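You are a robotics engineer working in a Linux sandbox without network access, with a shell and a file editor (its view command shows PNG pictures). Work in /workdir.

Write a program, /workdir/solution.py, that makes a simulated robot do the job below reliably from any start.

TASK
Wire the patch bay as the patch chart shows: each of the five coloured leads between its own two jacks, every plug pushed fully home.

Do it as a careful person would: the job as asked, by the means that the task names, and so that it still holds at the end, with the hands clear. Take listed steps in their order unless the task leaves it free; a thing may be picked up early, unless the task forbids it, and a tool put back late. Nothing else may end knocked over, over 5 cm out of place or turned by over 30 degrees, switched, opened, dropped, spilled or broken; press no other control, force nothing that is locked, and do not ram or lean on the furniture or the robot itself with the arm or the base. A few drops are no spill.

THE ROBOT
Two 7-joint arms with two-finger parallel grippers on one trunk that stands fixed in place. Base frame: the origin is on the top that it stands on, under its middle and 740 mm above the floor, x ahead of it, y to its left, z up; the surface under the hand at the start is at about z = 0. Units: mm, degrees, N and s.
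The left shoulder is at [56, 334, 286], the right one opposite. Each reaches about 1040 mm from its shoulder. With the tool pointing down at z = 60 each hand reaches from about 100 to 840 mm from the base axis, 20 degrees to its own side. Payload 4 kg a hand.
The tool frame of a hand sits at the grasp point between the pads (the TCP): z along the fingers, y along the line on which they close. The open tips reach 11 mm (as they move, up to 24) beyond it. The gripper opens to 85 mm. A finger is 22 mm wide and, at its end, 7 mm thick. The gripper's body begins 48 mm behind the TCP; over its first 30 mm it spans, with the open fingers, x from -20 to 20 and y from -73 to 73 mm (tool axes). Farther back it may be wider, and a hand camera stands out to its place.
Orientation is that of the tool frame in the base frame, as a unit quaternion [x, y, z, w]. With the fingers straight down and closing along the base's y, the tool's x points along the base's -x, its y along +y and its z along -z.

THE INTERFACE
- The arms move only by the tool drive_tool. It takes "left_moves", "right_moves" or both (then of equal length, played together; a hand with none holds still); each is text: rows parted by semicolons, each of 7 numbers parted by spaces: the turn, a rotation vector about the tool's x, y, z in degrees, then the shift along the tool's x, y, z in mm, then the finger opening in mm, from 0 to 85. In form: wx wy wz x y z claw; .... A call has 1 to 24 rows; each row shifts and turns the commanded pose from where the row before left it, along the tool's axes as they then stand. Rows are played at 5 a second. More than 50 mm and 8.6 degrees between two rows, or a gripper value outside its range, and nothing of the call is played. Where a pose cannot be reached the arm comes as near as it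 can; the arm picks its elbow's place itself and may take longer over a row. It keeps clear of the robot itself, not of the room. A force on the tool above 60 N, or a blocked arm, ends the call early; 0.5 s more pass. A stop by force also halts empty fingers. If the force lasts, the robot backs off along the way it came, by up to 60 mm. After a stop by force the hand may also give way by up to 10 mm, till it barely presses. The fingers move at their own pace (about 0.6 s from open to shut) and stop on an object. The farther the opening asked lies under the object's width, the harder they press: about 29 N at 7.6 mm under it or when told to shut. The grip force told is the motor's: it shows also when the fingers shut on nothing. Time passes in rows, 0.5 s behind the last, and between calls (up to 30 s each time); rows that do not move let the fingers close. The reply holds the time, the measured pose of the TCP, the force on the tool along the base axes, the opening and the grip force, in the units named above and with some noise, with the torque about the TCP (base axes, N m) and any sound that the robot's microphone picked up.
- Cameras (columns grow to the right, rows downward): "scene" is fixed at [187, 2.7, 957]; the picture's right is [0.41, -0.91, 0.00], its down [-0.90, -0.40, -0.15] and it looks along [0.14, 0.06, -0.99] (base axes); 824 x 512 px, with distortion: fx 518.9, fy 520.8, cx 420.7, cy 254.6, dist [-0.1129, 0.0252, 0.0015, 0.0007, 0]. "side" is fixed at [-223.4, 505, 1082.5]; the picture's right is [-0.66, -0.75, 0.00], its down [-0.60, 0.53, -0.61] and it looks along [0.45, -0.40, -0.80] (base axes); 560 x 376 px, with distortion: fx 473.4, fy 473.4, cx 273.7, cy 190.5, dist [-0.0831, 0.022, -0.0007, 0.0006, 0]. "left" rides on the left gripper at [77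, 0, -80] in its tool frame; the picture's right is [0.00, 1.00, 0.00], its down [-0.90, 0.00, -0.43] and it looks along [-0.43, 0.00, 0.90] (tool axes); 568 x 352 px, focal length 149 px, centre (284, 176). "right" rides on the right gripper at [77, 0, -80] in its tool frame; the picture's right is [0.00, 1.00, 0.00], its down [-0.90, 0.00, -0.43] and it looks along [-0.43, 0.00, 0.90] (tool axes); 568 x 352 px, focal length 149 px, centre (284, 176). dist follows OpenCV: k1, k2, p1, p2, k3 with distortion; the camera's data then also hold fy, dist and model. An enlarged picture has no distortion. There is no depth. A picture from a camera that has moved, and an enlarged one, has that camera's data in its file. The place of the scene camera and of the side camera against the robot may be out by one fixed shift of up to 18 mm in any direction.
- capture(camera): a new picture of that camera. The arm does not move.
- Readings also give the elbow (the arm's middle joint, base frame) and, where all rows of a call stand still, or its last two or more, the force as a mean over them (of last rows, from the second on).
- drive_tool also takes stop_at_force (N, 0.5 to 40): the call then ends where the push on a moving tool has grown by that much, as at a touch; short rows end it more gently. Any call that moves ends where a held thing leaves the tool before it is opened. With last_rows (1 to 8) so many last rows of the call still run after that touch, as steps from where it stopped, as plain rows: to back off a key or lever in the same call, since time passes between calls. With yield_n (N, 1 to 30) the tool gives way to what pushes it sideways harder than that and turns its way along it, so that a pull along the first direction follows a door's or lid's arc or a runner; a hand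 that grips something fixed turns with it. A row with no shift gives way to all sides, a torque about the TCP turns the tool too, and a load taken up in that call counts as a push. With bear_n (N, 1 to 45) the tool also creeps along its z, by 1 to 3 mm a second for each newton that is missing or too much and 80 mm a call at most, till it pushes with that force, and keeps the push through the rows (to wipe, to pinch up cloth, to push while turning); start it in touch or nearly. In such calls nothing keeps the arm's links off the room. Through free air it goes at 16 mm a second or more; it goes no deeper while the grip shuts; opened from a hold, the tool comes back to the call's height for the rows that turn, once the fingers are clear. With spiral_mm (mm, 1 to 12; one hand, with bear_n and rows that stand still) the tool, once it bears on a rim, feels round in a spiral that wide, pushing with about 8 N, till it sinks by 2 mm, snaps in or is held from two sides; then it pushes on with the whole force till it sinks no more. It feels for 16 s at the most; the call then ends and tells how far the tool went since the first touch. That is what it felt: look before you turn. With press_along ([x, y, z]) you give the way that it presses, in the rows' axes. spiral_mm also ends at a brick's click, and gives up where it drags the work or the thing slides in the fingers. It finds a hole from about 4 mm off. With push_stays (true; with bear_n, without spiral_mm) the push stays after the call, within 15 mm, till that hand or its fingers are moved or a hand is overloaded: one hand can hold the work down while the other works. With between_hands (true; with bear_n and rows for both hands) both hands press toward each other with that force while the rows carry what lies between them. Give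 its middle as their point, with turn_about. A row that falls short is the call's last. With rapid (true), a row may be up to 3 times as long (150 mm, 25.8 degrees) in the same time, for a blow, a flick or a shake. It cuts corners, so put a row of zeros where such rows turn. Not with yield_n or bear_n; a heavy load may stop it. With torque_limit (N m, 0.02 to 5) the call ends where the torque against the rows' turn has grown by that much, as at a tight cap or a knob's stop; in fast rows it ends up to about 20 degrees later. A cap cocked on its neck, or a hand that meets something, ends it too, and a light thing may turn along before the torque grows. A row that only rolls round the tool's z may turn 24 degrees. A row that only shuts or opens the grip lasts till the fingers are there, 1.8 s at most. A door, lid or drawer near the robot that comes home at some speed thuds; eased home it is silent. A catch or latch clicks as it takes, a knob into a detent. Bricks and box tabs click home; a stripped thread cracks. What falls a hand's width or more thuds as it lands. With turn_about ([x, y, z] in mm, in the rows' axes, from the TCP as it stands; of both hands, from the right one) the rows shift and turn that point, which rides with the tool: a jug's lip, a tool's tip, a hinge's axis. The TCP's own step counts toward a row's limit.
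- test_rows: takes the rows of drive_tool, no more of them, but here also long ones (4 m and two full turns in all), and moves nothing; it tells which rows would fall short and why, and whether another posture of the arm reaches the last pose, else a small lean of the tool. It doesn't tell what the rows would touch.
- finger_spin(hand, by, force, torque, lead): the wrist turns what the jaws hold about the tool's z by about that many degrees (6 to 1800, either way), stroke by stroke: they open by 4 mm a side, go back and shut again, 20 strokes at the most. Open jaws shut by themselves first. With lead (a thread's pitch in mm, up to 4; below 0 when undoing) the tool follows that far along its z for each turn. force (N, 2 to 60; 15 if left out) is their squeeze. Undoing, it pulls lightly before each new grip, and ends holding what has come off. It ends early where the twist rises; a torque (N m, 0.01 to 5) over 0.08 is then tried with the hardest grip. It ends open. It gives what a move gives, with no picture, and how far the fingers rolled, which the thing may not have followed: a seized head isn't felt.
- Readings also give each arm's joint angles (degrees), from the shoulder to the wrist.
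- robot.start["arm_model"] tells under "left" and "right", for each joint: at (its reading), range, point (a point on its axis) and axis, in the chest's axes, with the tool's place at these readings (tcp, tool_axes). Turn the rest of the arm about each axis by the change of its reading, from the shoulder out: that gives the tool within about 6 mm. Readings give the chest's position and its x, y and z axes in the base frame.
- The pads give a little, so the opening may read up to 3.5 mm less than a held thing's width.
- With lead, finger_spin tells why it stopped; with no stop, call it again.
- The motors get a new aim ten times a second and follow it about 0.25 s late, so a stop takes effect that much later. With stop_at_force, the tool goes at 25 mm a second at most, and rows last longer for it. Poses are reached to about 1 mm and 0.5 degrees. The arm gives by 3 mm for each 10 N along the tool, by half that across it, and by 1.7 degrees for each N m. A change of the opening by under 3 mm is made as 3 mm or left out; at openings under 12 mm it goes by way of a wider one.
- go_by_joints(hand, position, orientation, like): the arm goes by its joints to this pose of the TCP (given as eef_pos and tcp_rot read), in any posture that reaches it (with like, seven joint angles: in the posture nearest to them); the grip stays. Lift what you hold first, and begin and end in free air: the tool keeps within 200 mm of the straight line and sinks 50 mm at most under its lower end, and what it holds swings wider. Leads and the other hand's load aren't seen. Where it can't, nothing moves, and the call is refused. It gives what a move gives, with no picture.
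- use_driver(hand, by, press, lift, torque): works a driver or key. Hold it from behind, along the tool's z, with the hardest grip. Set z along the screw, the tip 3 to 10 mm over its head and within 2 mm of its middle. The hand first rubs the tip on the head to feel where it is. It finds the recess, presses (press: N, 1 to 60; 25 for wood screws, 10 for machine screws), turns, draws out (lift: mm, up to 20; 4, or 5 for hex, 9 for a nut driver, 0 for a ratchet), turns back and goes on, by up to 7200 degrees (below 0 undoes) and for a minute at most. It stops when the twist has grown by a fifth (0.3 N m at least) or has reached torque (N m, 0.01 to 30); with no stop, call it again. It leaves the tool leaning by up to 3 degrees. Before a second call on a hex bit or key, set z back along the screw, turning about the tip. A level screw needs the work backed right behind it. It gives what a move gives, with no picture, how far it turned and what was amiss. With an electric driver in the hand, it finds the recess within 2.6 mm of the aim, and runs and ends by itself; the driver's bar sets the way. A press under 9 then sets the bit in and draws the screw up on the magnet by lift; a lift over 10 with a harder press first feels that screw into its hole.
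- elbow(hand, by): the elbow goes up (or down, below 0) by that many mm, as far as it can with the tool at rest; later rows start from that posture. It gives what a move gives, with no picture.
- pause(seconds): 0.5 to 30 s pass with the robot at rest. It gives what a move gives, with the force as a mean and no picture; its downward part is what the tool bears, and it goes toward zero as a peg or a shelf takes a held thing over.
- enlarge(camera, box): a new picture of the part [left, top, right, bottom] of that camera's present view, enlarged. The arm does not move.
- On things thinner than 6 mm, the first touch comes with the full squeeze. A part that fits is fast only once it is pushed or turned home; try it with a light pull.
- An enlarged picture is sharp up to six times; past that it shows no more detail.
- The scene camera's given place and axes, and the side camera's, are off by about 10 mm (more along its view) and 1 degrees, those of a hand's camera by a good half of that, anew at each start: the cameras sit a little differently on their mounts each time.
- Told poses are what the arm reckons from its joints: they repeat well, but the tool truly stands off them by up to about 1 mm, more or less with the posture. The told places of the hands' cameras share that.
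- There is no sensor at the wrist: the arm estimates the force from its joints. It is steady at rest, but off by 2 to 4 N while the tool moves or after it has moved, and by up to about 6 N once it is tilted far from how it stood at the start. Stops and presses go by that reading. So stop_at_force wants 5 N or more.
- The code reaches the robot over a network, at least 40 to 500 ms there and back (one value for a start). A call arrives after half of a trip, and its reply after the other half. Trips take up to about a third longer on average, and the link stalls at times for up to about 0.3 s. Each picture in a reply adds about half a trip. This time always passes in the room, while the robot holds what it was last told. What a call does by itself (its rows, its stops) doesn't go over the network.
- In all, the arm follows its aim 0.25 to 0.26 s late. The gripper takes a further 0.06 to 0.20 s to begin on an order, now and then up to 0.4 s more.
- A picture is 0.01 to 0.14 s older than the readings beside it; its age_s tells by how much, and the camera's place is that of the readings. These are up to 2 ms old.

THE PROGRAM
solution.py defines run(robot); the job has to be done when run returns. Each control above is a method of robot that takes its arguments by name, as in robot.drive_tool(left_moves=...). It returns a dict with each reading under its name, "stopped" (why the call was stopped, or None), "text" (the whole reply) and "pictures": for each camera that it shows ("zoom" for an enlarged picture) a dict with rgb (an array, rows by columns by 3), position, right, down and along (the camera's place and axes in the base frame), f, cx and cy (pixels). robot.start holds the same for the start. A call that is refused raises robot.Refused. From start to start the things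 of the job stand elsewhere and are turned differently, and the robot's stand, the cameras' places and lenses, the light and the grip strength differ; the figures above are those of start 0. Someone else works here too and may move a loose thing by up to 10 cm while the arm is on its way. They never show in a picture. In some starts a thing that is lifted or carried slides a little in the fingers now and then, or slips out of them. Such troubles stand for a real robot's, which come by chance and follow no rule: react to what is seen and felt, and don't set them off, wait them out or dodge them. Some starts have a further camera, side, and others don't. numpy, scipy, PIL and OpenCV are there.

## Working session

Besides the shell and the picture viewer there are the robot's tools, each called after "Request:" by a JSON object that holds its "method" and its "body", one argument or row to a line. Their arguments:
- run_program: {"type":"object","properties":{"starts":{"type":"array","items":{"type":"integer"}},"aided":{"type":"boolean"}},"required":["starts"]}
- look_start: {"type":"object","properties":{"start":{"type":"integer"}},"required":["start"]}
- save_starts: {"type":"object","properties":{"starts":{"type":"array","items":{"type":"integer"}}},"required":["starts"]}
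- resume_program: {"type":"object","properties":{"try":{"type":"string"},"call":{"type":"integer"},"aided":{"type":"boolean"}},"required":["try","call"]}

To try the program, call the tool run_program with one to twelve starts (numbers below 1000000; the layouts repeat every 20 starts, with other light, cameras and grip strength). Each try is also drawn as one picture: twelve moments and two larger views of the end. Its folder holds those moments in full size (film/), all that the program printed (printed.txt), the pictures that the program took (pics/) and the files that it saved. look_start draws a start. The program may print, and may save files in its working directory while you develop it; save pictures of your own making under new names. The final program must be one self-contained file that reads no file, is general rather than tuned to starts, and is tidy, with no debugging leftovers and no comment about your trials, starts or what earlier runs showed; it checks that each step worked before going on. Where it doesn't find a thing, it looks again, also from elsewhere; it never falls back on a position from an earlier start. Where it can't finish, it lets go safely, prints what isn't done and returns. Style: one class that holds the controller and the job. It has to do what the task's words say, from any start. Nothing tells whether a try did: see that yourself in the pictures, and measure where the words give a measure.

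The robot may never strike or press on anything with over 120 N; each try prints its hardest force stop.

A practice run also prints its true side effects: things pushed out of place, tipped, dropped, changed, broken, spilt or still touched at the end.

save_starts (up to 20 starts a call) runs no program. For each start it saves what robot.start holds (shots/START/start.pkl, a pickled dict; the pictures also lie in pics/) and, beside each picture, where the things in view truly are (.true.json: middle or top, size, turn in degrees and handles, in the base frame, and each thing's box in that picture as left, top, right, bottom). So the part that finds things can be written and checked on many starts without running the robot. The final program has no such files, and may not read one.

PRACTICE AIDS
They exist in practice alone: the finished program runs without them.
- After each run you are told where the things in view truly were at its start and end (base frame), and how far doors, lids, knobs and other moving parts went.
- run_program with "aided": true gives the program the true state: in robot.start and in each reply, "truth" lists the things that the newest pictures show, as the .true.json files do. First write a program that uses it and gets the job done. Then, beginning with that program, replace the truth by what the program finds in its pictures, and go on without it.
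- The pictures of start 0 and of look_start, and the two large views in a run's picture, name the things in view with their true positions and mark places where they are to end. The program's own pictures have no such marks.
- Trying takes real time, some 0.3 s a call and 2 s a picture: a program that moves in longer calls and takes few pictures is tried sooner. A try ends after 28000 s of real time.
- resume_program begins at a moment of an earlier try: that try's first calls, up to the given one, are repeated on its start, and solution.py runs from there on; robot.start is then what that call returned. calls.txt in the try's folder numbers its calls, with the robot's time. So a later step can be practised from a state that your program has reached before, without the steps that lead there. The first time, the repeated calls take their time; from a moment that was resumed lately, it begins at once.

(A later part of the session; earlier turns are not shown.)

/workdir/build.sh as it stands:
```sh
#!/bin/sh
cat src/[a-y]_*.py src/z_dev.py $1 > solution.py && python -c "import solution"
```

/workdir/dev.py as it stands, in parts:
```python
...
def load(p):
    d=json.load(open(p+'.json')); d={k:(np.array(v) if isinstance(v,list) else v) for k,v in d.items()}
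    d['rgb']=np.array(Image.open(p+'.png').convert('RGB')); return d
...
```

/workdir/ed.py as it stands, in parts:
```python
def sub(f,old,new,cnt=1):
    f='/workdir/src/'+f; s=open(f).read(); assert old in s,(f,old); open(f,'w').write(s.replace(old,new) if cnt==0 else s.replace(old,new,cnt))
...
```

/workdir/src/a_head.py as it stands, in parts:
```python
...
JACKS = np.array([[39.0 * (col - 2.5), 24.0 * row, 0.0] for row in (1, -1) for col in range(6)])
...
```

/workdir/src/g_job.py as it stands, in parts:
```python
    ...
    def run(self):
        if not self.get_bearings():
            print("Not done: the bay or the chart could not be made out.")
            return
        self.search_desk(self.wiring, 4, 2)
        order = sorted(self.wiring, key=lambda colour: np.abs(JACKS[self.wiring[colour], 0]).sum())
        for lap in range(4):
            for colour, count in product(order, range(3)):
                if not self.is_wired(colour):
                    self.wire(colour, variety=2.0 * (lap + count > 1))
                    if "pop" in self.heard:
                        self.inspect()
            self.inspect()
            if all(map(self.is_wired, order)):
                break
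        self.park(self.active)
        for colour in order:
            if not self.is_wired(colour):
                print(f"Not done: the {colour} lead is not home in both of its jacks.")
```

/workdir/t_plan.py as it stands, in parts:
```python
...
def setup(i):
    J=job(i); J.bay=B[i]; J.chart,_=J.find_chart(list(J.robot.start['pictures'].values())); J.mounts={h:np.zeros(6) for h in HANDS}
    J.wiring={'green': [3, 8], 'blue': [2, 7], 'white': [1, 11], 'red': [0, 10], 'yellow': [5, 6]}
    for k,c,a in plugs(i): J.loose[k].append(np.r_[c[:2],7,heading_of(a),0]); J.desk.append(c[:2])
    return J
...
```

View /workdir/shots/2/pics/000_scene.png

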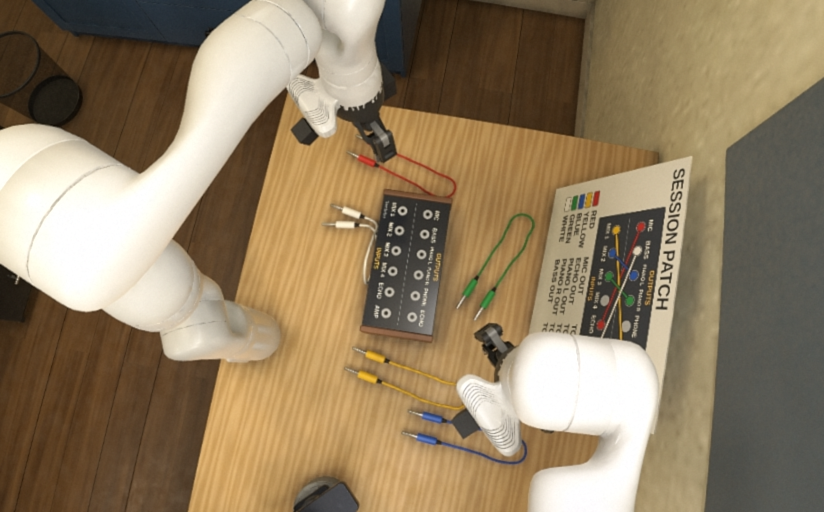

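```bash
cd /workdir; grep -n -A22 "def park" src_onehand/c_move.py; grep -n "PARK" runs/017*/printed.txt | head; cat runs/017_start21/printed.txt | cut -c1-220 | head -60
```

```text
51:    def park(self, hand):
52-        """Draws a hand up beside its own shoulder, on the side away from the other arm."""
53-        if hand in self.parked:
54-            return
55-        side = 1 if hand == "left" else -1
56-        foot = self.models[hand]["points"][1] * [1, 1, 0]
57-        heading = self.stance(hand)[3]
58-        options = []
59-        for bearing in side * np.arange(-15.0, 91.0, 15.0):
60-            for turn in (0, -60, 60, -120, 120, 180):
61-                stance = np.r_[foot + 260 * level(bearing) + 400 * UP, heading + turn, 0, 0]
62-                if self.route_clearance(hand, [stance]) > 40:
63-                    options.append({"hand": hand, "route": [stance], "cost": abs(bearing - 75 * side) / 20})
64-        plan = self.choose(options)
65-        if plan and self.begin(plan):
66-            self.parked.add(hand)
67-
68-    def take_turn(self, hand):
69-        """Clears the other arm out of this one's way."""
70-        self.park(HANDS[hand == "left"])
71-        self.active = hand
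72-
[14 t46 r55] calib left True res 0.33 [-4.19, 1.7, 10.17, 0.32, 0.59, 0.25] [ 375.7  253.7 -129.8]
[34 t104 r119] calib right True res 0.57 [0.12, 0.26, -0.23, -0.63, -0.14, 0.35] [ 374.4  253.  -130.1]
[43 t124 r145] survey right [224. -39.]  g[96,161,7,-10,0] b[296,-92,7,-76,0] b[257,-100,8,-76,-3] y[205,-50,8,-84,-3] y[166,-54,8,-85,-3]
[49 t139 r168] survey right [-225.  -40.]  g[97,161,7,-10,0] b[298,-92,7,-76,0] b[259,-100,8,-76,-3] w[-212,18,8,-122,-3] w[-179,-2,7,-119,-1] r[-270,-95,7,-131,1] r[-240,-121,7,-132,0] y[207,-50,8,-84,-3] y[167,-54,8,-8
[54 t155 r188] survey right [ 39. 129.]  g[102,200,7,-9,1] g[96,161,7,-9,1] b[297,-94,7,-76,0] b[257,-102,8,-76,-3] w[-214,17,8,-122,-3] w[-180,-3,7,-119,-1] r[-271,-96,7,-131,1] r[-242,-122,7,-132,0] y[165,-52,9,-81,-8]
[54 t155 r188] PLACE green
[56 t174 r205]  plan left jack 3 cost 2.6 angle 45.0 roll 0.0 head -9>-15 top 420 swing 
[78 t219 r270]   push [-0.3 12.1  0. ] 3 [-0.5 -1.2  1.  -0.4 -0.1] 1.23 tilt 0.7 true 1 dcentre [-1.2 -1.3 -0.3]
[85 t229 r293] survey left [-24. 109.]  g[-65,30,95,-36,-77] b[298,-95,7,-77,0] b[259,-103,8,-77,-3] w[-180,-2,7,-119,0] w[-214,18,7,-121,0] r[-270,-93,7,-132,1] r[-240,-120,7,-132,0] y[167,-53,9,-81,-8] y[207,-53,8,-85,
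[85 t229 r293] PLACE green
[85 t229 r295]  plan left jack 8 cost 1.2 angle 45.0 roll -24.0 head -13>120 top 197  
[102 t273 r364]   push [-0.1 13.6  0. ] 8 [ 0.5 -1.   0.2  9.1  0.7] 1.45 tilt 8.8 true 9 dcentre [-0.4 -0.8 -2.1]
[104 t278 r369] PLACE blue
[104 t278 r374]  plan left jack 7 cost 6.7 angle 45.0 roll 0.0 head 283>150 top 270 swing 
[123 t323 r452]   push [-0.3 15.4  0. ] 7 [ 0.4 -0.3  0.8 -0.3  0.7] 1.51 tilt 0.8 true 1 dcentre [-0.3 -0.3 -0.2]
[132 t336 r480] survey left [ -64. -119.]  b[118,-127,23,-48,-26] w[-214,19,8,-120,2] w[-180,-1,7,-120,0] r[-269,-94,7,-132,1] r[-240,-121,7,-132,0] y[168,-53,9,-81,-8] y[208,-53,8,-85,-3]
[132 t336 r480] PLACE blue
[132 t336 r482]  plan left jack 2 cost 3.0 angle 35.0 roll 0.0 head -48>-195 top 270  
[150 t381 r574]   push [-0.9 11.7  0. ] 2 [ 1.3 -0.2  1.2  1.9 -0.1] 1.33 tilt 1.6 true 1 dcentre [ 0.2 -0.  -0.6]
[152 t385 r585] PLACE white
[152 t385 r588]  plan left jack 11 cost 4.5 angle 55.0 roll 0.0 head 240>210 top 420 swing 
[171 t427 r661]   push [-0.3 13.   0. ] 11 [-1.8 -0.   2.6  1.  -0.7] 1.43 tilt 1.2 true 1 dcentre [-0.9  0.9 -0.2]
[178 t439 r686] survey left [176. -77.]  w[168,-8,24,-119,-27] r[-269,-92,7,-132,1] r[-240,-118,7,-132,0] y[166,-55,9,-84,-6] y[206,-51,7,-84,-2]
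[178 t439 r686] PLACE white
[178 t439 r688]  plan left jack 1 cost 1.2 angle 45.0 roll 0.0 head 241>195 top 270 swing 
[190 t474 r733]   TAKE FAILED [(186, 23, 62, ''), (187, 23, 43, ''), (188, 0, 43, ''), (189, 23, 43, ''), (190, 23, 261, '')] [262.  129.5  22.3 111.6 -25.5]
[195 t479 r744] survey left [167.  -8.]  w[143,-113,8,-102,2] r[-270,-93,7,-132,1] r[-240,-119,7,-132,0] y[168,-56,7,-84,-1] y[206,-51,8,-84,-2]
[195 t479 r744] PLACE white
[195 t479 r744]  plan left jack 1 cost 4.8 angle 66.0 roll -6.0 head 257>195 top 270 swing 
[214 t516 r812]   push [-0.2 12.1  0. ] 1 [0.3 0.1 0.2 0.3 0. ] 1.64 tilt 0.0 true 1 dcentre [-0.7 -0.4 -0.4]
[216 t521 r823] PLACE red
[216 t521 r826]  plan left jack 0 cost 4.2 angle 55.0 roll 0.0 head 228>210 top 420  
[233 t559 r884]   push [-1.   9.3  0. ] 0 [-1.2 -0.5  1.2 -0.4 -1.4] 1.58 tilt 1.2 true 2 dcentre [-1.1 -0.3 -0. ]
[240 t571 r908] survey left [-103.  117.]  r[-139,72,9,-174,-8] y[168,-57,7,-84,-1] y[206,-53,8,-84,-2]
[240 t571 r908] PLACE red
[240 t571 r910]  NO PLAN [array([521.1, 313.1,   9.4,  56.5,  -7.9])]
[240 t571 r910]  REPLUG 0
[240 t571 r912]  plan left jack 0 cost 0.4 angle 45.0 roll -72.0 head 202>210 top 420  
    !! call 246 heard: pop
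[252 t606 r965]   push [ 0.5 15.1  0. ] 0 [ 0.1  0.2 -0.3  3.5  0.2] 1.55 tilt 3.3 true 3 dcentre [-1.3  0.  -0.4]
[259 t617 r987] survey left [-115.  116.]  r[-119,78,10,-161,-9] y[168,-57,7,-84,-1] y[206,-53,8,-84,-2]
[259 t617 r987] PLACE red
[259 t617 r989]  NO PLAN [array([512.6, 293.4,   9.7, 429.3,  -8.8])]
[259 t617 r989]  REPLUG 0
[259 t617 r991]  plan left jack 0 cost 0.5 angle 45.0 roll -72.0 head 202>210 top 420  
    !! call 265 heard: pop
[271 t652 r1043]   push [ 0.7 14.4  0. ] 0 [-0.7 -0.3  0.1 -0.1 -0.4] 1.56 tilt 0.4 true 1 dcentre [-1.3 -0.1 -0.3]
[278 t664 r1065] survey left [-126.  113.]  r[-117,74,45,53,-67] y[168,-57,7,-84,-1] y[206,-53,8,-84,-2]
[278 t664 r1065] PLACE red
[278 t664 r1065]  plan left jack 10 cost 7.3 angle 35.0 roll -42.0 head 92>75 top 270  
[289 t690 r1109]   TAKE FAILED [(285, 23, 82, ''), (286, 23, 65, ''), (287, 4, 65, ''), (288, 23, 65, ''), (289, 23, 259, '')] [507.1 295.2  44.6 286.  -66.4]
[296 t703 r1122] survey left [-117.   74.]  r[18,77,9,8,-7] y[168,-57,7,-84,-1] y[206,-52,8,-84,-2]
[296 t703 r1122] PLACE red
[296 t703 r1124]  NO PLAN [array([422.7, 189.1,   9.2, 237.6,  -7.3])]
[296 t703 r1124]  REPLUG 0
[296 t703 r1127]  plan left jack 0 cost 3.2 angle 55.0 roll -84.0 head 214>225 top 420  
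    !! call 302 heard: pop
[308 t733 r1183]   push [ 0.2 13.9  0. ] 0 [ 0.   0.  -0.2  0.5  0.8] 1.61 tilt 0.9 true 1 dcentre [-0.5  0.2 -0.5]
[317 t748 r1205] survey left [-122.  115.]  r[-245,91,7,161,1] y[167,-58,7,-84,-1] y[206,-54,8,-85,-2]
[317 t748 r1205] PLACE red
```

```bash
cd /workdir; cat t_d1.py; cat ed.py; python - <<'E'
import pickle,numpy as np
B=pickle.load(open('bays.pkl','rb'))
for i in range(20): print(i,np.round(B[i]))
E
```

```text
from t_plan import *
i=int(sys.argv[1]); k=sys.argv[2]
J=setup(i); fake(J)
for h in HANDS: J.take_turn(h)
for c in J.wiring:
    if c==k: break
    J.loose[c]=[]; J.seated.update({j:c for j in J.wiring[c]})
rel=lambda s:'%.0f'%wrap(s[3]-J.bay[2])
print('bay',J.bay,'chart',J.in_bay(np.r_[J.chart[:2],0]), {h:J.stance(h).round() for h in HANDS})
for h in HANDS:
    J.active=other_than(h)
    print(h,[(w['jack'],rel(w['stance']),round(w['cost'],1)) for w in J.homes(h,k,CATCH_HOLD,2.0)])
J.active='right'
pl=J.best_pick(J.loose[k]); h=J.active; o=other_than(h); hold=pl['grasp']['hold']
J.begin(pl); J.move(h,pl['route'][:4]); J.set_fingers(h,0); J.loose[k]=[]; J.lift(h); print(h,J.stance(h),np.degrees(J.posture(h)))
opts=J.showings(h,k,hold); print(len(opts))
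for op in sorted(opts,key=lambda o:o['cost'])[:14]:
    ways=J.ways_into(h,[op])
    print(op['jack'],rel(op['route'][0]),rel(op['stance']),op['spot'].round(),'c%.1f'%op['cost'],'clear %.0f'%J.route_clearance(h,op['route']),'reach',J.reachable(h,op['route']),[(w['swing'] is not None, w['swing'] is not None and bool(J.swing_is_clear(h,J.risen_posture(h),w['swing']))) for w in ways])
sh=J.choose(opts)
if sh:
    J.begin(sh); J.active=o; opts=J.catches(o,k,sh); print('catch',len(opts),rel(sh['route'][0]),rel(sh['stance']))
    for op in sorted(opts,key=lambda o:o['cost'])[:14]:
        ways=J.ways_into(o,[op])
        print(rel(op['route'][0]),rel(op['route'][-1]),'c%.1f'%op['cost'],'clear',[round(J.route_clearance(o,[s])) for s in op['route']],'reach',J.reachable(o,op['route']).astype(int),[(w['swing'] is not None, w['swing'] is not None and bool(J.swing_is_clear(o,J.risen_posture(o),w['swing']))) for w in ways])
def sub(f,old,new,cnt=1):
    f='/workdir/src/'+f; s=open(f).read(); assert old in s,(f,old); open(f,'w').write(s.replace(old,new) if cnt==0 else s.replace(old,new,cnt))
def between(f,a,b,new):
    f='/workdir/src/'+f; s=open(f).read(); i=s.index(a); j=s.index(b,i) if b else len(s); open(f,'w').write(s[:i]+new+s[j:])
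0 [302.  43. -90.]
1 [ 383.  257. -130.]
2 [ 373.  272. -134.]
3 [231.  35. -83.]
4 [250.  52. -99.]
5 [ 415.  342. -132.]
6 [311.  40. -88.]
7 [ 384.  231. -140.]
8 [ 376.  244. -139.]
9 [245.  34. -90.]
10 [312.  38. -86.]
11 [ 406.  345. -136.]
12 [265.  39. -88.]
13 [ 383.  243. -131.]
14 [238.  46. -84.]
15 [ 358.  276. -125.]
16 [269.  32. -88.]
17 [268. 100. -88.]
18 [ 270.   48. -106.]
19 [270.  39. -90.]
```

```bash
cd /workdir; python - <<'E'
from ed import *
sub('c_move.py','side * np.arange(-15.0, 91.0, 15.0)','side * np.arange(-60.0, 91.0, 15.0)')
sub('g_job.py','np.abs(JACKS[self.wiring[colour], 0]).sum())','np.abs(JACKS[self.wiring[colour], 0]) @ [1.0, 1.1])')
s=open('t_plan.py').read()
s=s.replace("'white': [1, 11], 'red': [0, 10],","'red': [0, 10], 'white': [1, 11],")
open('t_plan.py','w').write(s)
E
./build.sh; export OMP_NUM_THREADS=1 OPENBLAS_NUM_THREADS=1; (python t_plan.py 1 2 3 4 5 7 8 9 > v/p1.txt 2>&1 &) ; python t_plan.py 11 12 13 14 15 16 17 19 > v/p2.txt 2>&1; sleep 15; cat v/p1.txt v/p2.txt | cut -c1-220
```

```text
start 1
  green  l c1.2 a45 r0 h-9 lift480 | show first l j8 c1.6 -120/60 z245 s-45 sw | catch c3.4 20 | in8 -120 | in3 15  6s
  blue   l c1.4 a55 r0 h-78 lift480 | show first l j7 c2.1 -135/60 z165 s-10 | catch c3.6 20 | in7 -135 | in2 75  7s
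  red    l c0.2 a45 r0 h-132 lift480 | show first l j0 c0.6 -135/33 z165 s-45 | catch c0.9 33 | in0 -135 | in10 30  6s
  white  l c1.9 a55 r6 h-121 lift480 | show first l j1 c4.1 -180/5 z165 s-45 sw | catch c1.6 25 | in1 -180 | in11 30  4s
  yellow r c0.7 a45 r0 h-85 lift480 | show first r j5 c1.4 60/-132 z165 s-45 sw | catch c0.2 -132 | in5 60 | in6 -135  4s
start 2
  green  l c2.6 a55 r0 h-25 lift480 FAILED AssertionError() | show first l j3 c1.7 -120/64 z245 s-45 sw | catch c3.6 24 | in3 -120 | NOIN 6s
  blue   r c1.8 a55 r0 h-96 lift480 | show first l j7 c3.3 36/-150 z251 s-45 sw | catch c2.0 -130 | in7 -135 | in2 75  5s
  red    l c0.1 a45 r0 h-107 lift480 | show first l j0 c1.0 -135/9 z245 s-45 sw | catch c1.8 29 | in0 -135 | in10 30  5s
  white  l c4.5 a66 r6 h-84 lift420 | show first r j11 c4.4 -156/30 z183 s-45 sw | catch c0.4 30 | in11 30 | in1 -180  4s
  yellow r c0.9 a55 r0 h-101 lift480 | show first r j5 c1.2 15/-128 z245 s-45 sw | catch c1.0 -128 | in5 15 | in6 -135  6s
start 3
  green  l c0.2 a45 r0 h-18 lift480 | show first l j3 c1.3 135/13 z165 s-45 sw | catch c0.7 13 | in3 135 | in8 120  5s
  blue   r c1.0 a45 r0 h-107 lift480 | show first l j7 c3.3 13/135 z251 s-45 sw | catch c1.1 135 | in7 135 | in2 75  3s
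  red    l c0.9 a45 r0 h-91 lift280 | show first l j0 c1.7 135/13 z165 s-45 sw | catch c0.6 13 | in0 135 | in10 30  6s
  white  l c0.8 a45 r0 h-91 lift480 | show first r j11 c3.1 126/15 z251 s-45 sw | catch c1.0 15 | in11 30 | in1 105  4s
  yellow r c1.2 a55 r0 h-100 lift480 | show first r j5 c2.3 30/-124 z245 s-45 sw | catch c8.1 -144 | in5 30 | in6 -90  5s
start 4
  green  l c1.7 a66 r0 h34 lift480 | show first l j3 c3.3 135/29 z165 s-45 sw | catch c0.7 29 | in3 135 | in8 120  6s
  blue   r c1.5 a55 r0 h-79 lift360 | show first l j2 c3.4 29/165 z251 s-45 sw | catch c0.6 165 | in2 165 | in7 105  6s
  red    l c0.8 a45 r0 h-55 lift480 | show first l j0 c1.4 150/29 z165 s-45 sw | catch c0.6 29 | in0 150 | in10 45  6s
  white  l c1.4 a55 r0 h-66 lift480 | show first l j1 c4.6 -180/29 z245 s-45 sw | catch c0.6 29 | in1 -180 | in11 45  4s
  yellow r c1.4 a45 r0 h-78 lift480 | show first r j5 c2.2 45/169 z245 s-45 sw | catch c1.5 169 | in5 45 | in6 165  4s
start 5
  green  l c1.7 a55 r0 h-1 lift480 | show first l j8 c1.3 -135/62 z245 s-45 sw | catch c3.7 22 | in8 -135 | in3 15  5s
  blue   r c1.0 a55 r0 h-100 lift480 | show first l j7 c4.6 34/-150 z183 s-45 sw | catch c2.4 -110 | in7 -105 | in2 60  4s
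  red    l c0.6 a55 r0 h-90 lift480 | show first l j0 c0.5 -120/34 z165 s-45 | catch c0.8 34 | in0 -120 | in10 30  4s
  white  l c5.1 a90 r0 h-68 lift480 FAILED ValueError('too many values to unpack (expected 1)')  2s
  yellow r c1.5 a45 r0 h-97 lift480 | show first r j5 c1.5 45/-130 z165 s-45 sw | catch c0.5 -130 | in5 45 | in6 -135  3s
start 7
  green  l c1.2 a45 r0 h3 lift480 | show first l j8 c1.1 -120/42 z165 s-45 sw | catch c1.4 42 | in8 -120 | in3 45  4s
  blue   r c0.6 a45 r0 h-60 lift480 | show first r j2 c2.2 75/-95 z165 s-45 sw | catch c1.3 -115 | in2 75 | in7 -120  3s
  red    l c0.2 a45 r0 h-100 lift480 | show first l j0 c0.3 -150/15 z165 s-45 | catch c1.8 -5 | in0 -150 | in10 0  6s
  white  l c1.6 a55 r0 h-78 lift480 | show first r j11 c4.6 -122/30 z251 s-45 sw | catch c1.7 10 | in11 0 | in1 -180  7s
  yellow l c1.7 a55 r0 h-100 lift480 | show first l j6 c1.5 -120/42 z245 s-45 sw | catch c1.6 42 | in6 -120 | in5 45  5s
start 8
  green  l c1.7 a55 r0 h4 lift480 | show first l j8 c1.2 -135/42 z165 s-45 sw | catch c1.5 42 | in8 -135 | in3 45  4s
  blue   r c1.5 a55 r0 h-96 lift480 FAILED AssertionError() | show first l j2 c7.3 42/-180 z251 s-45 sw | catch c3.3 -140 | in2 -165 | NOIN 4s
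  red    l c0.8 a45 r0 h-97 lift480 | show first l j0 c0.9 -120/14 z165 s-45 | catch c1.9 34 | in0 -120 | in10 30 MISS5  5s
  white  l c1.8 a66 r0 h-77 lift480 | show first r j11 c5.0 -151/30 z211 s-45 sw | catch c1.3 50 | in11 45 | in1 -180  4s
  yellow r c2.3 a66 r0 h-63 lift420 | show first r j5 c1.3 0/-123 z245 s-45 sw | catch c0.3 -123 | in5 0 | in6 -120  5s
start 9
  green  l c0.6 a55 r0 h18 lift480 | show first l j3 c1.3 150/20 z165 s-45 sw | catch c0.6 20 | in3 150 | in8 120  6s
  blue   r c1.6 a55 r0 h-74 lift480 | show first l j2 c3.6 48/150 z251 s-45 sw | catch c0.4 150 | in2 150 | in7 105  4s
  red    r c1.6 a45 r0 h-106 lift480 | show first r j10 c1.5 30/160 z165 s-45 sw | catch c0.4 160 | in10 30 | in0 150  3s
  white  l c0.9 a55 r0 h-120 lift480 | show first r j11 c3.1 133/30 z183 s-45 | catch c0.5 30 | in11 30 | in1 105  3s
  yellow l c1.3 a55 r0 h-84 lift420 | show first l j6 c4.1 165/48 z245 s-45 sw | catch c0.9 48 | in6 165 | in5 45 SETB1 4s
start 11
  green  l c2.8 a66 r0 h-11 lift480 | show first l j8 c1.4 -120/66 z245 s-45 sw | catch c3.6 26 | in8 -120 | in3 30  4s
  blue   r c1.3 a55 r0 h-79 lift480 | show first l j7 c4.6 39/-150 z183 s-45 sw | catch c1.4 -130 | in7 -135 | in2 60  3s
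  red    l c3.6 a66 r0 h-69 lift480 | show first l j0 c0.5 -120/39 z165 s-45 | catch c1.0 39 | in0 -120 | in10 45  5s
  white  l c5.3 a90 r0 h-68 lift480 FAILED ValueError('too many values to unpack (expected 1)')  2s
  yellow r c1.7 a55 r0 h-87 lift480 | show first r j5 c1.8 15/-126 z245 s-45 sw | catch c1.1 -126 | in5 15 | in6 -120  4s
start 12
  green  l c0.6 a45 r0 h-12 lift480 | show first l j3 c1.3 150/18 z165 s-45 sw | catch c0.6 18 | in3 150 | in8 120 MISS146  6s
  blue   r c1.0 a45 r0 h-114 lift480 | show first l j7 c3.0 45/150 z251 s-45 sw | catch c0.7 150 | in7 150 | in2 75  3s
  red    l c0.9 a45 r0 h-82 lift480 | show first l j0 c1.6 150/18 z165 s-45 sw | catch c0.6 18 | in0 150 | in10 30  7s
  white  r c1.0 a55 r0 h-98 lift420 | show first r j11 c2.3 30/130 z245 s-45 sw | catch c2.8 130 | in11 30 | in1 90  3s
  yellow l c3.0 a66 r0 h-86 lift480 | show first l j6 c2.7 150/45 z245 s-45 sw | catch c1.4 25 | in6 150 | in5 30  3s
start 13
  green  l c2.2 a55 r0 h-10 lift480 | show first l j8 c1.2 -135/61 z245 s-45 sw | catch c3.6 21 | in8 -135 | in3 15  3s
  blue   r c2.7 a66 r0 h-111 lift480 | show first r j2 c3.8 0/-159 z165 s-45 sw | catch c1.6 -139 | NOIN | show first l j7 c0.6 -135/61 z245 s-45 | catch c5.0 21 | in7 -135 | in2 90  4s
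  red    l c0.1 a45 r0 h-99 lift480 | show first l j0 c0.9 -135/34 z245 s-45 sw | catch c1.6 14 | in0 -135 | in10 30  4s
  white  l c1.5 a55 r0 h-85 lift480 | show first r j11 c3.9 -132/30 z251 s-45 sw | catch c0.7 30 | in11 30 | in1 -180  6s
  yellow l c1.5 a45 r0 h-117 lift480 | show first l j6 c0.8 -150/34 z245 s-45 sw | catch c0.8 34 | in6 -150 | in5 30  4s
start 14
  green  l c0.2 a45 r0 h-15 lift480 | show first l j3 c1.2 150/14 z165 s-45 sw | catch c0.7 14 | in3 150 | in8 120  5s
  blue   r c1.2 a45 r0 h-94 lift480 | show first l j7 c3.3 41/150 z251 s-45 sw | catch c0.9 150 | in7 135 | in2 75  4s
  red    l c1.0 a45 r0 h-94 lift280 | show first l j0 c1.6 135/14 z165 s-45 sw | catch c0.6 14 | in0 135 | in10 30  6s
  white  l c0.8 a45 r0 h-86 lift480 | show first r j11 c3.1 126/15 z251 s-45 sw | catch c0.7 15 | in11 30 | in1 105  4s
  yellow l c2.3 a66 r0 h-94 lift360 | show first l j6 c3.0 150/41 z245 s-45 sw | catch c0.8 41 | in6 150 | in5 45  3s
start 15
  green  l c1.3 a45 r0 h-8 lift420 | show first l j8 c1.1 -150/28 z165 s-45 sw | catch c1.1 28 | in8 -150 | in3 30  7s
  blue   r c1.5 a55 r0 h-116 lift480 | show first l j7 c2.9 28/-150 z251 s-45 sw | catch c1.7 -130 | in7 -135 | in2 75  5s
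  red    l c0.7 a45 r0 h-94 lift480 | show first l j0 c0.4 -135/28 z165 s-45 | catch c0.8 28 | in0 -135 | in10 30  6s
  white  l c1.6 a55 r0 h-118 lift480 | show first l j1 c3.4 -180/0 z165 s-45 sw | catch c0.9 0 | in1 -180 | in11 15  6s
  yellow l c6.4 a90 r0 h-94 lift480 | show first l j6 c1.7 -135/55 z245 s-45 sw | catch c3.1 35 | NOIN | show first r j5 c0.7 45/-138 z245 s-45 sw | catch c0.4 -138 | in5 45 | in6 -135  9s
start 16
  green  l c0.6 a55 r0 h-32 lift480 | show first l j3 c1.3 150/18 z165 s-45 sw | catch c0.6 18 | in3 150 | in8 120  7s
  blue   r c1.0 a45 r0 h-128 lift480 | show first l j7 c3.1 45/150 z251 s-45 sw | catch c0.7 150 | in7 150 | in2 75  4s
  red    l c1.3 a55 r0 h-86 lift360 | show first l j0 c1.5 150/18 z165 s-45 sw | catch c0.5 18 | in0 150 | in10 30  6s
  white  l c1.2 a55 r0 h-86 lift480 | show first r j11 c6.4 130/15 z251 s-45 sw | catch c0.8 15 | in11 30 | in1 120  5s
  yellow l c1.5 a55 r0 h-84 lift480 | show first l j6 c3.7 165/45 z245 s-45 sw | catch c1.4 25 | in6 165 | in5 30  5s
start 17
  green  l c1.7 a55 r0 h12 lift480 | show first l j3 c1.1 150/18 z165 s-45 sw | catch c0.6 18 | in3 150 | in8 105  6s
  blue   r c1.1 a45 r0 h-72 lift480 | show first r j7 c2.7 -75/130 z245 s-45 sw | catch c4.0 150 | in7 -90 | in2 150  4s
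  red    l c1.8 a55 r0 h-86 lift480 | show first l j0 c1.5 150/18 z165 s-45 sw | catch c0.5 18 | in0 150 | in10 15  4s
  white  r c2.3 a55 r0 h-102 lift480 | show first r j11 c2.8 30/130 z165 s-45 sw | catch c4.2 150 | in11 30 | in1 105  3s
  yellow l c3.2 a66 r0 h-62 lift480 | show first l j6 c1.5 165/45 z245 s-45 sw | catch c1.4 25 | in6 165 | in5 30  4s
start 19
  green  l c0.6 a55 r0 h2 lift480 | show first l j3 c1.2 150/20 z165 s-45 sw | catch c0.6 20 | in3 150 | in8 120 MISS136  6s
  blue   r c0.9 a45 r0 h-96 lift360 | show first r j2 c4.0 0/160 z245 s-45 | catch c2.1 -180 | in2 0 MISS196 | in7 150  3s
  red    l c1.0 a45 r0 h-90 lift280 | show first l j0 c0.9 165/20 z245 s-45 sw | catch c0.5 20 | in0 165 | in10 30  4s
  white  r c1.1 a55 r0 h-90 lift480 | show first r j11 c2.3 30/133 z165 s-45 sw | catch c2.6 153 | in11 30 | in1 90  4s
  yellow l c1.5 a55 r0 h-110 lift480 | show first l j6 c2.6 165/48 z245 s-45 sw | catch c1.3 28 | in6 165 | in5 30  3s
```

Request:
{"method": "run_program", "body": {
  "starts": [24,21],
  "aided": true
}}

```text
start 24: the program ran to its end; ended at 1226 s after 498 calls; force stops 0; side effects: none; picture: runs/019_start24/film.png
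truly, at the start (base frame, mm): red patch lead middle [295.0, 377.0, 2.0]; red plug middle [177.0, 345.0, 7.0], turned -64.0 degrees; red plug middle [194.0, 309.0, 7.0], turned -64.0 degrees; yellow patch lead middle [356.0, -155.0, 3.0]; yellow plug middle [235.0, -141.0, 7.0], turned -87.0 degrees; yellow plug middle [237.0, -181.0, 7.0], turned -87.0 degrees; blue patch lead middle [398.0, -231.0, 3.0]; blue plug middle [277.0, -216.0, 7.0], turned -88.0 degrees; blue plug middle [279.0, -256.0, 7.0], turned -88.0 degrees; green patch lead middle [372.0, 120.0, 3.0]; green plug middle [394.0, -1.0, 7.0], turned 25.0 degrees; green plug middle [430.0, 16.0, 7.0], turned 25.0 degrees; white patch lead middle [434.0, 251.0, 3.0]; white plug middle [333.0, 267.0, 7.0], turned -75.0 degrees; white plug middle [343.0, 228.0, 7.0], turned -75.0 degrees; patch chart middle [572.0, 73.0, 133.0], turned -90.0 degrees
truly, at the end (base frame, mm): red patch lead middle [436.0, -9.0, 8.0]; red plug middle [361.0, 95.0, 9.0], turned 27.0 degrees; red plug middle [391.0, 20.0, 14.0], turned 128.0 degrees; yellow patch lead middle [460.0, -74.0, 16.0]; yellow plug middle [458.0, 48.0, 8.0], turned -157.0 degrees; yellow plug middle [428.0, 27.0, 8.0], turned 142.0 degrees; blue patch lead middle [257.0, 105.0, 176.0]; blue plug middle [233.0, 111.0, 60.0], turned -154.0 degrees; blue plug middle [274.0, 65.0, 60.0], turned 46.0 degrees; green patch lead middle [211.0, 90.0, 96.0]; green plug middle [268.0, 27.0, 60.0], turned -163.0 degrees; green plug middle [227.0, 72.0, 60.0], turned 27.0 degrees; white patch lead middle [367.0, 374.0, 5.0]; white plug middle [346.0, 269.0, 10.0], turned 8.0 degrees; white plug middle [365.0, 293.0, 7.0], turned 0.0 degrees; patch chart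 middle [572.0, 73.0, 133.0], turned -90.0 degrees
 y[187,27,8,-78,5]
[423 t1006 r1774] survey left [-247.   55.]  w[-248,53,16,-50,-17] w[-280,76,10,-95,-9] r[-53,101,8,-133,2] y[226,34,8,-78,3] y[187,27,8,-78,5]
[423 t1006 r1775]  pick left cost 0.6 angle 45.0 roll 0.0 head -50 swing
[434 t1044 r1853]  show left first left {'left': 11, 'right': 1} cost 3.6 heads 135/29 z 165 slant -45 swing FAILED
[435 t1044 r1861]  show left first left {'left': 11, 'right': 1} cost 4.1 heads 135/2 z 245 slant -45 swing FAILED
[436 t1044 r1866]  show left first left {'left': 1, 'right': 11} cost 4.6 heads 165/57 z 165 slant -45 swing FAILED
[437 t1044 r1871]  show left first left {'left': 11, 'right': 1} cost 5.4 heads 135/29 z 205 slant -45 swing FAILED
[442 t1066 r1899]   LAID DOWN [-238.3   55.9  206.9]
[442 t1066 r1899] WIRE yellow
[443 t1072 r1909]  pick right cost 0.9 angle 55.0 roll 0.0 head -78 
[455 t1108 r1982]  show right first right {'right': 5, 'left': 6} cost 1.4 heads 45/168 z 245 slant -45 swing FAILED
[456 t1108 r1986]  show right first right {'right': 5, 'left': 6} cost 2.2 heads 30/141 z 165 slant -10 swing FAILED
[457 t1108 r1993]  show right first left {'left': 6, 'right': 5} cost 2.5 heads 56/165 z 251 slant -45 swing FAILED
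[458 t1108 r2003]  show right first left {'left': 6, 'right': 5} cost 3.4 heads 28/165 z 183 slant -10 swing FAILED
[459 t1108 r2007]  show right first right {'right': 5, 'left': 6} cost 3.4 heads 30/168 z 165 slant -10 swing FAILED
[463 t1131 r2038]   LAID DOWN [ -3.2 179.7 204.8]
[463 t1131 r2038] WIRE yellow
[468 t1136 r2056] survey right [225. -39.]  r[10,148,25,-40,4] r[-47,106,8,-134,2]
[474 t1151 r2074] survey right [-223.  -40.]  w[-241,63,14,8,-14] w[-267,79,8,8,2] r[12,146,25,-40,4] r[-45,105,8,-134,2]
[479 t1159 r2090] survey right [ 40. 129.]  w[-243,62,14,8,-14] w[-269,78,8,8,2] r[-52,107,8,-135,4] y[-24,166,20,164,-23] y[-42,192,8,-165,-2]
[479 t1159 r2091]  pick right cost -0.1 angle 45.0 roll 0.0 head 164 
[490 t1199 r2183]  show right first right {'right': 5, 'left': 6} cost 1.8 heads 30/141 z 245 slant -45 swing FAILED
[491 t1199 r2191]  show right first right {'right': 5, 'left': 6} cost 2.1 heads 45/-164 z 245 slant -45 swing FAILED
[492 t1199 r2207]  show right first right {'right': 5, 'left': 6} cost 4.3 heads 30/141 z 205 slant -45 swing FAILED
[493 t1199 r2217]  show right first left {'left': 6, 'right': 5} cost 4.6 heads 29/135 z 251 slant -45 swing FAILED
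[498 t1226 r2257]   LAID DOWN [ -1.8 177.3 206.2]
DEV CAP
[498 t1226 r2257] END seated 4 places 11

start 21: the program ran to its end; ended at 1393 s after 520 calls; force stops 1, the hardest at 60 N; side effects: none; picture: runs/019_start21/film.png
truly, at the start (base frame, mm): red patch lead middle [521.0, 441.0, 3.0]; red plug middle [476.0, 532.0, 7.0], turned -172.0 degrees; red plug middle [437.0, 526.0, 7.0], turned -172.0 degrees; yellow patch lead middle [305.0, 82.0, 3.0]; yellow plug middle [218.0, 167.0, 7.0], turned -125.0 degrees; yellow plug middle [195.0, 135.0, 7.0], turned -125.0 degrees; blue patch lead middle [218.0, 52.0, 3.0]; blue plug middle [122.0, 127.0, 7.0], turned -118.0 degrees; blue plug middle [103.0, 91.0, 7.0], turned -118.0 degrees; green patch lead middle [533.0, 133.0, 3.0]; green plug middle [428.0, 69.0, 7.0], turned -49.0 degrees; green plug middle [455.0, 39.0, 7.0], turned -49.0 degrees; white patch lead middle [544.0, 294.0, 3.0]; white plug middle [524.0, 414.0, 7.0], turned -161.0 degrees; white plug middle [486.0, 401.0, 7.0], turned -159.0 degrees; patch chart middle [574.0, -30.0, 133.0], turned -134.0 degrees
truly, at the end (base frame, mm): red patch lead middle [396.0, 237.0, 93.0]; red plug middle [456.0, 313.0, 60.0], turned -176.0 degrees; red plug middle [319.0, 224.0, 60.0], turned 57.0 degrees; yellow patch lead middle [97.0, 30.0, 8.0]; yellow plug middle [66.0, 142.0, 7.0], turned -153.0 degrees; yellow plug middle [133.0, 130.0, 8.0], turned 141.0 degrees; blue patch lead middle [437.0, 309.0, 89.0]; blue plug middle [394.0, 314.0, 60.0], turned -168.0 degrees; blue plug middle [406.0, 253.0, 60.0], turned 16.0 degrees; green patch lead middle [339.0, 234.0, 159.0]; green plug middle [369.0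, 284.0, 60.0], turned 92.0 degrees; green plug middle [381.0, 223.0, 60.0], turned -107.0 degrees; white patch lead middle [357.0, 43.0, 26.0]; white plug middle [330.0, 166.0, 59.0], turned -103.0 degrees; white plug middle [327.0, 34.0, 7.0], turned -56.0 degrees; patch chart middle [574.0, -30.0, 133.0], turned -134.0 degrees
right {'right': 5, 'left': 6} cost 2.4 heads 75/-50 z 205 slant -45 swing FAILED
[459 t1211 r2430]  show right first left {'left': 6, 'right': 5} cost 2.5 heads 33/-150 z 251 slant -45 swing FAILED
[463 t1234 r2463]   LAID DOWN [ 255.1 -101.1  206.8]
[463 t1234 r2463] WIRE yellow
[468 t1240 r2476] survey right [225. -40.]  w[339,-166,7,53,0] w[256,-58,7,155,1] y[157,-95,7,-107,0] y[254,-92,10,-91,-9]
[468 t1240 r2477]  pick right cost -0.0 angle 45.0 roll 0.0 head -91 
[478 t1278 r2571]  show right first left {'left': 6, 'right': 5} cost 3.0 heads 33/-150 z 183 slant -45 swing FAILED
[479 t1278 r2587]  show right first right {'right': 5, 'left': 6} cost 3.6 heads 30/-160 z 205 slant -45 swing FAILED
[480 t1278 r2601]  show right first right {'right': 5, 'left': 6} cost 3.7 heads 30/173 z 205 slant -45 swing FAILED
[481 t1278 r2609]  show right first right {'right': 5, 'left': 6} cost 4.0 heads 60/-132 z 205 slant -45 swing FAILED
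[485 t1303 r2637]   LAID DOWN [ 95.4 162.1 203.6]
[485 t1303 r2637] WIRE yellow
[490 t1310 r2652] survey right [225. -39.]  w[207,103,8,163,-3] w[91,31,60,-62,1] y[79,217,7,-180,1] y[93,158,10,177,-9]
[490 t1310 r2653]  pick right cost 0.4 angle 45.0 roll 0.0 head 177 
[501 t1350 r2733]  show right first left {'left': 6, 'right': 5} cost 8.2 heads 33/-120 z 251 slant -45 swing FAILED
[502 t1350 r2738]  show right first left {'left': 6, 'right': 5} cost 8.9 heads 33/-120 z 183 slant -45 swing FAILED
[503 t1350 r2742]  show right first right {'right': 5, 'left': 6} cost 9.1 heads 60/-105 z 245 slant -45 swing FAILED
[504 t1350 r2745]  show right first right {'right': 5, 'left': 6} cost 9.3 heads 30/173 z 245 slant -45 swing FAILED
[505 t1350 r2749]  show right first right {'right': 5, 'left': 6} cost 9.7 heads 60/173 z 165 slant -45 swing FAILED
[506 t1350 r2753]  show right first right {'right': 5, 'left': 6} cost 10.3 heads 60/-132 z 165 slant -45 swing FAILED
[510 t1372 r2778]   LAID DOWN [ 256.4 -102.3  206.8]
    !! call 513 stopped in row 10 (right hand): the arm was blocked (upper arm on something outside); the commanded pose is now the measured one
[513 t1380 r2787]   BEGIN FAILED right False [385.1  76.6 263.2  92.3  -0.9  34.7] [459.7  64.4 233.6 114.7   0.   35. ] stopped in row 10 (right hand): the arm was blocked (upper arm on something outside); the commanded pose is now the measured one
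[520 t1392 r2808] inspect 8:0/0.83 3:0/0.69 7:0/0.83 2:0/0.84 0:0/0.72 10:0/0.96   
DEV CAP
[520 t1392 r2808] END seated 6 places 11
```

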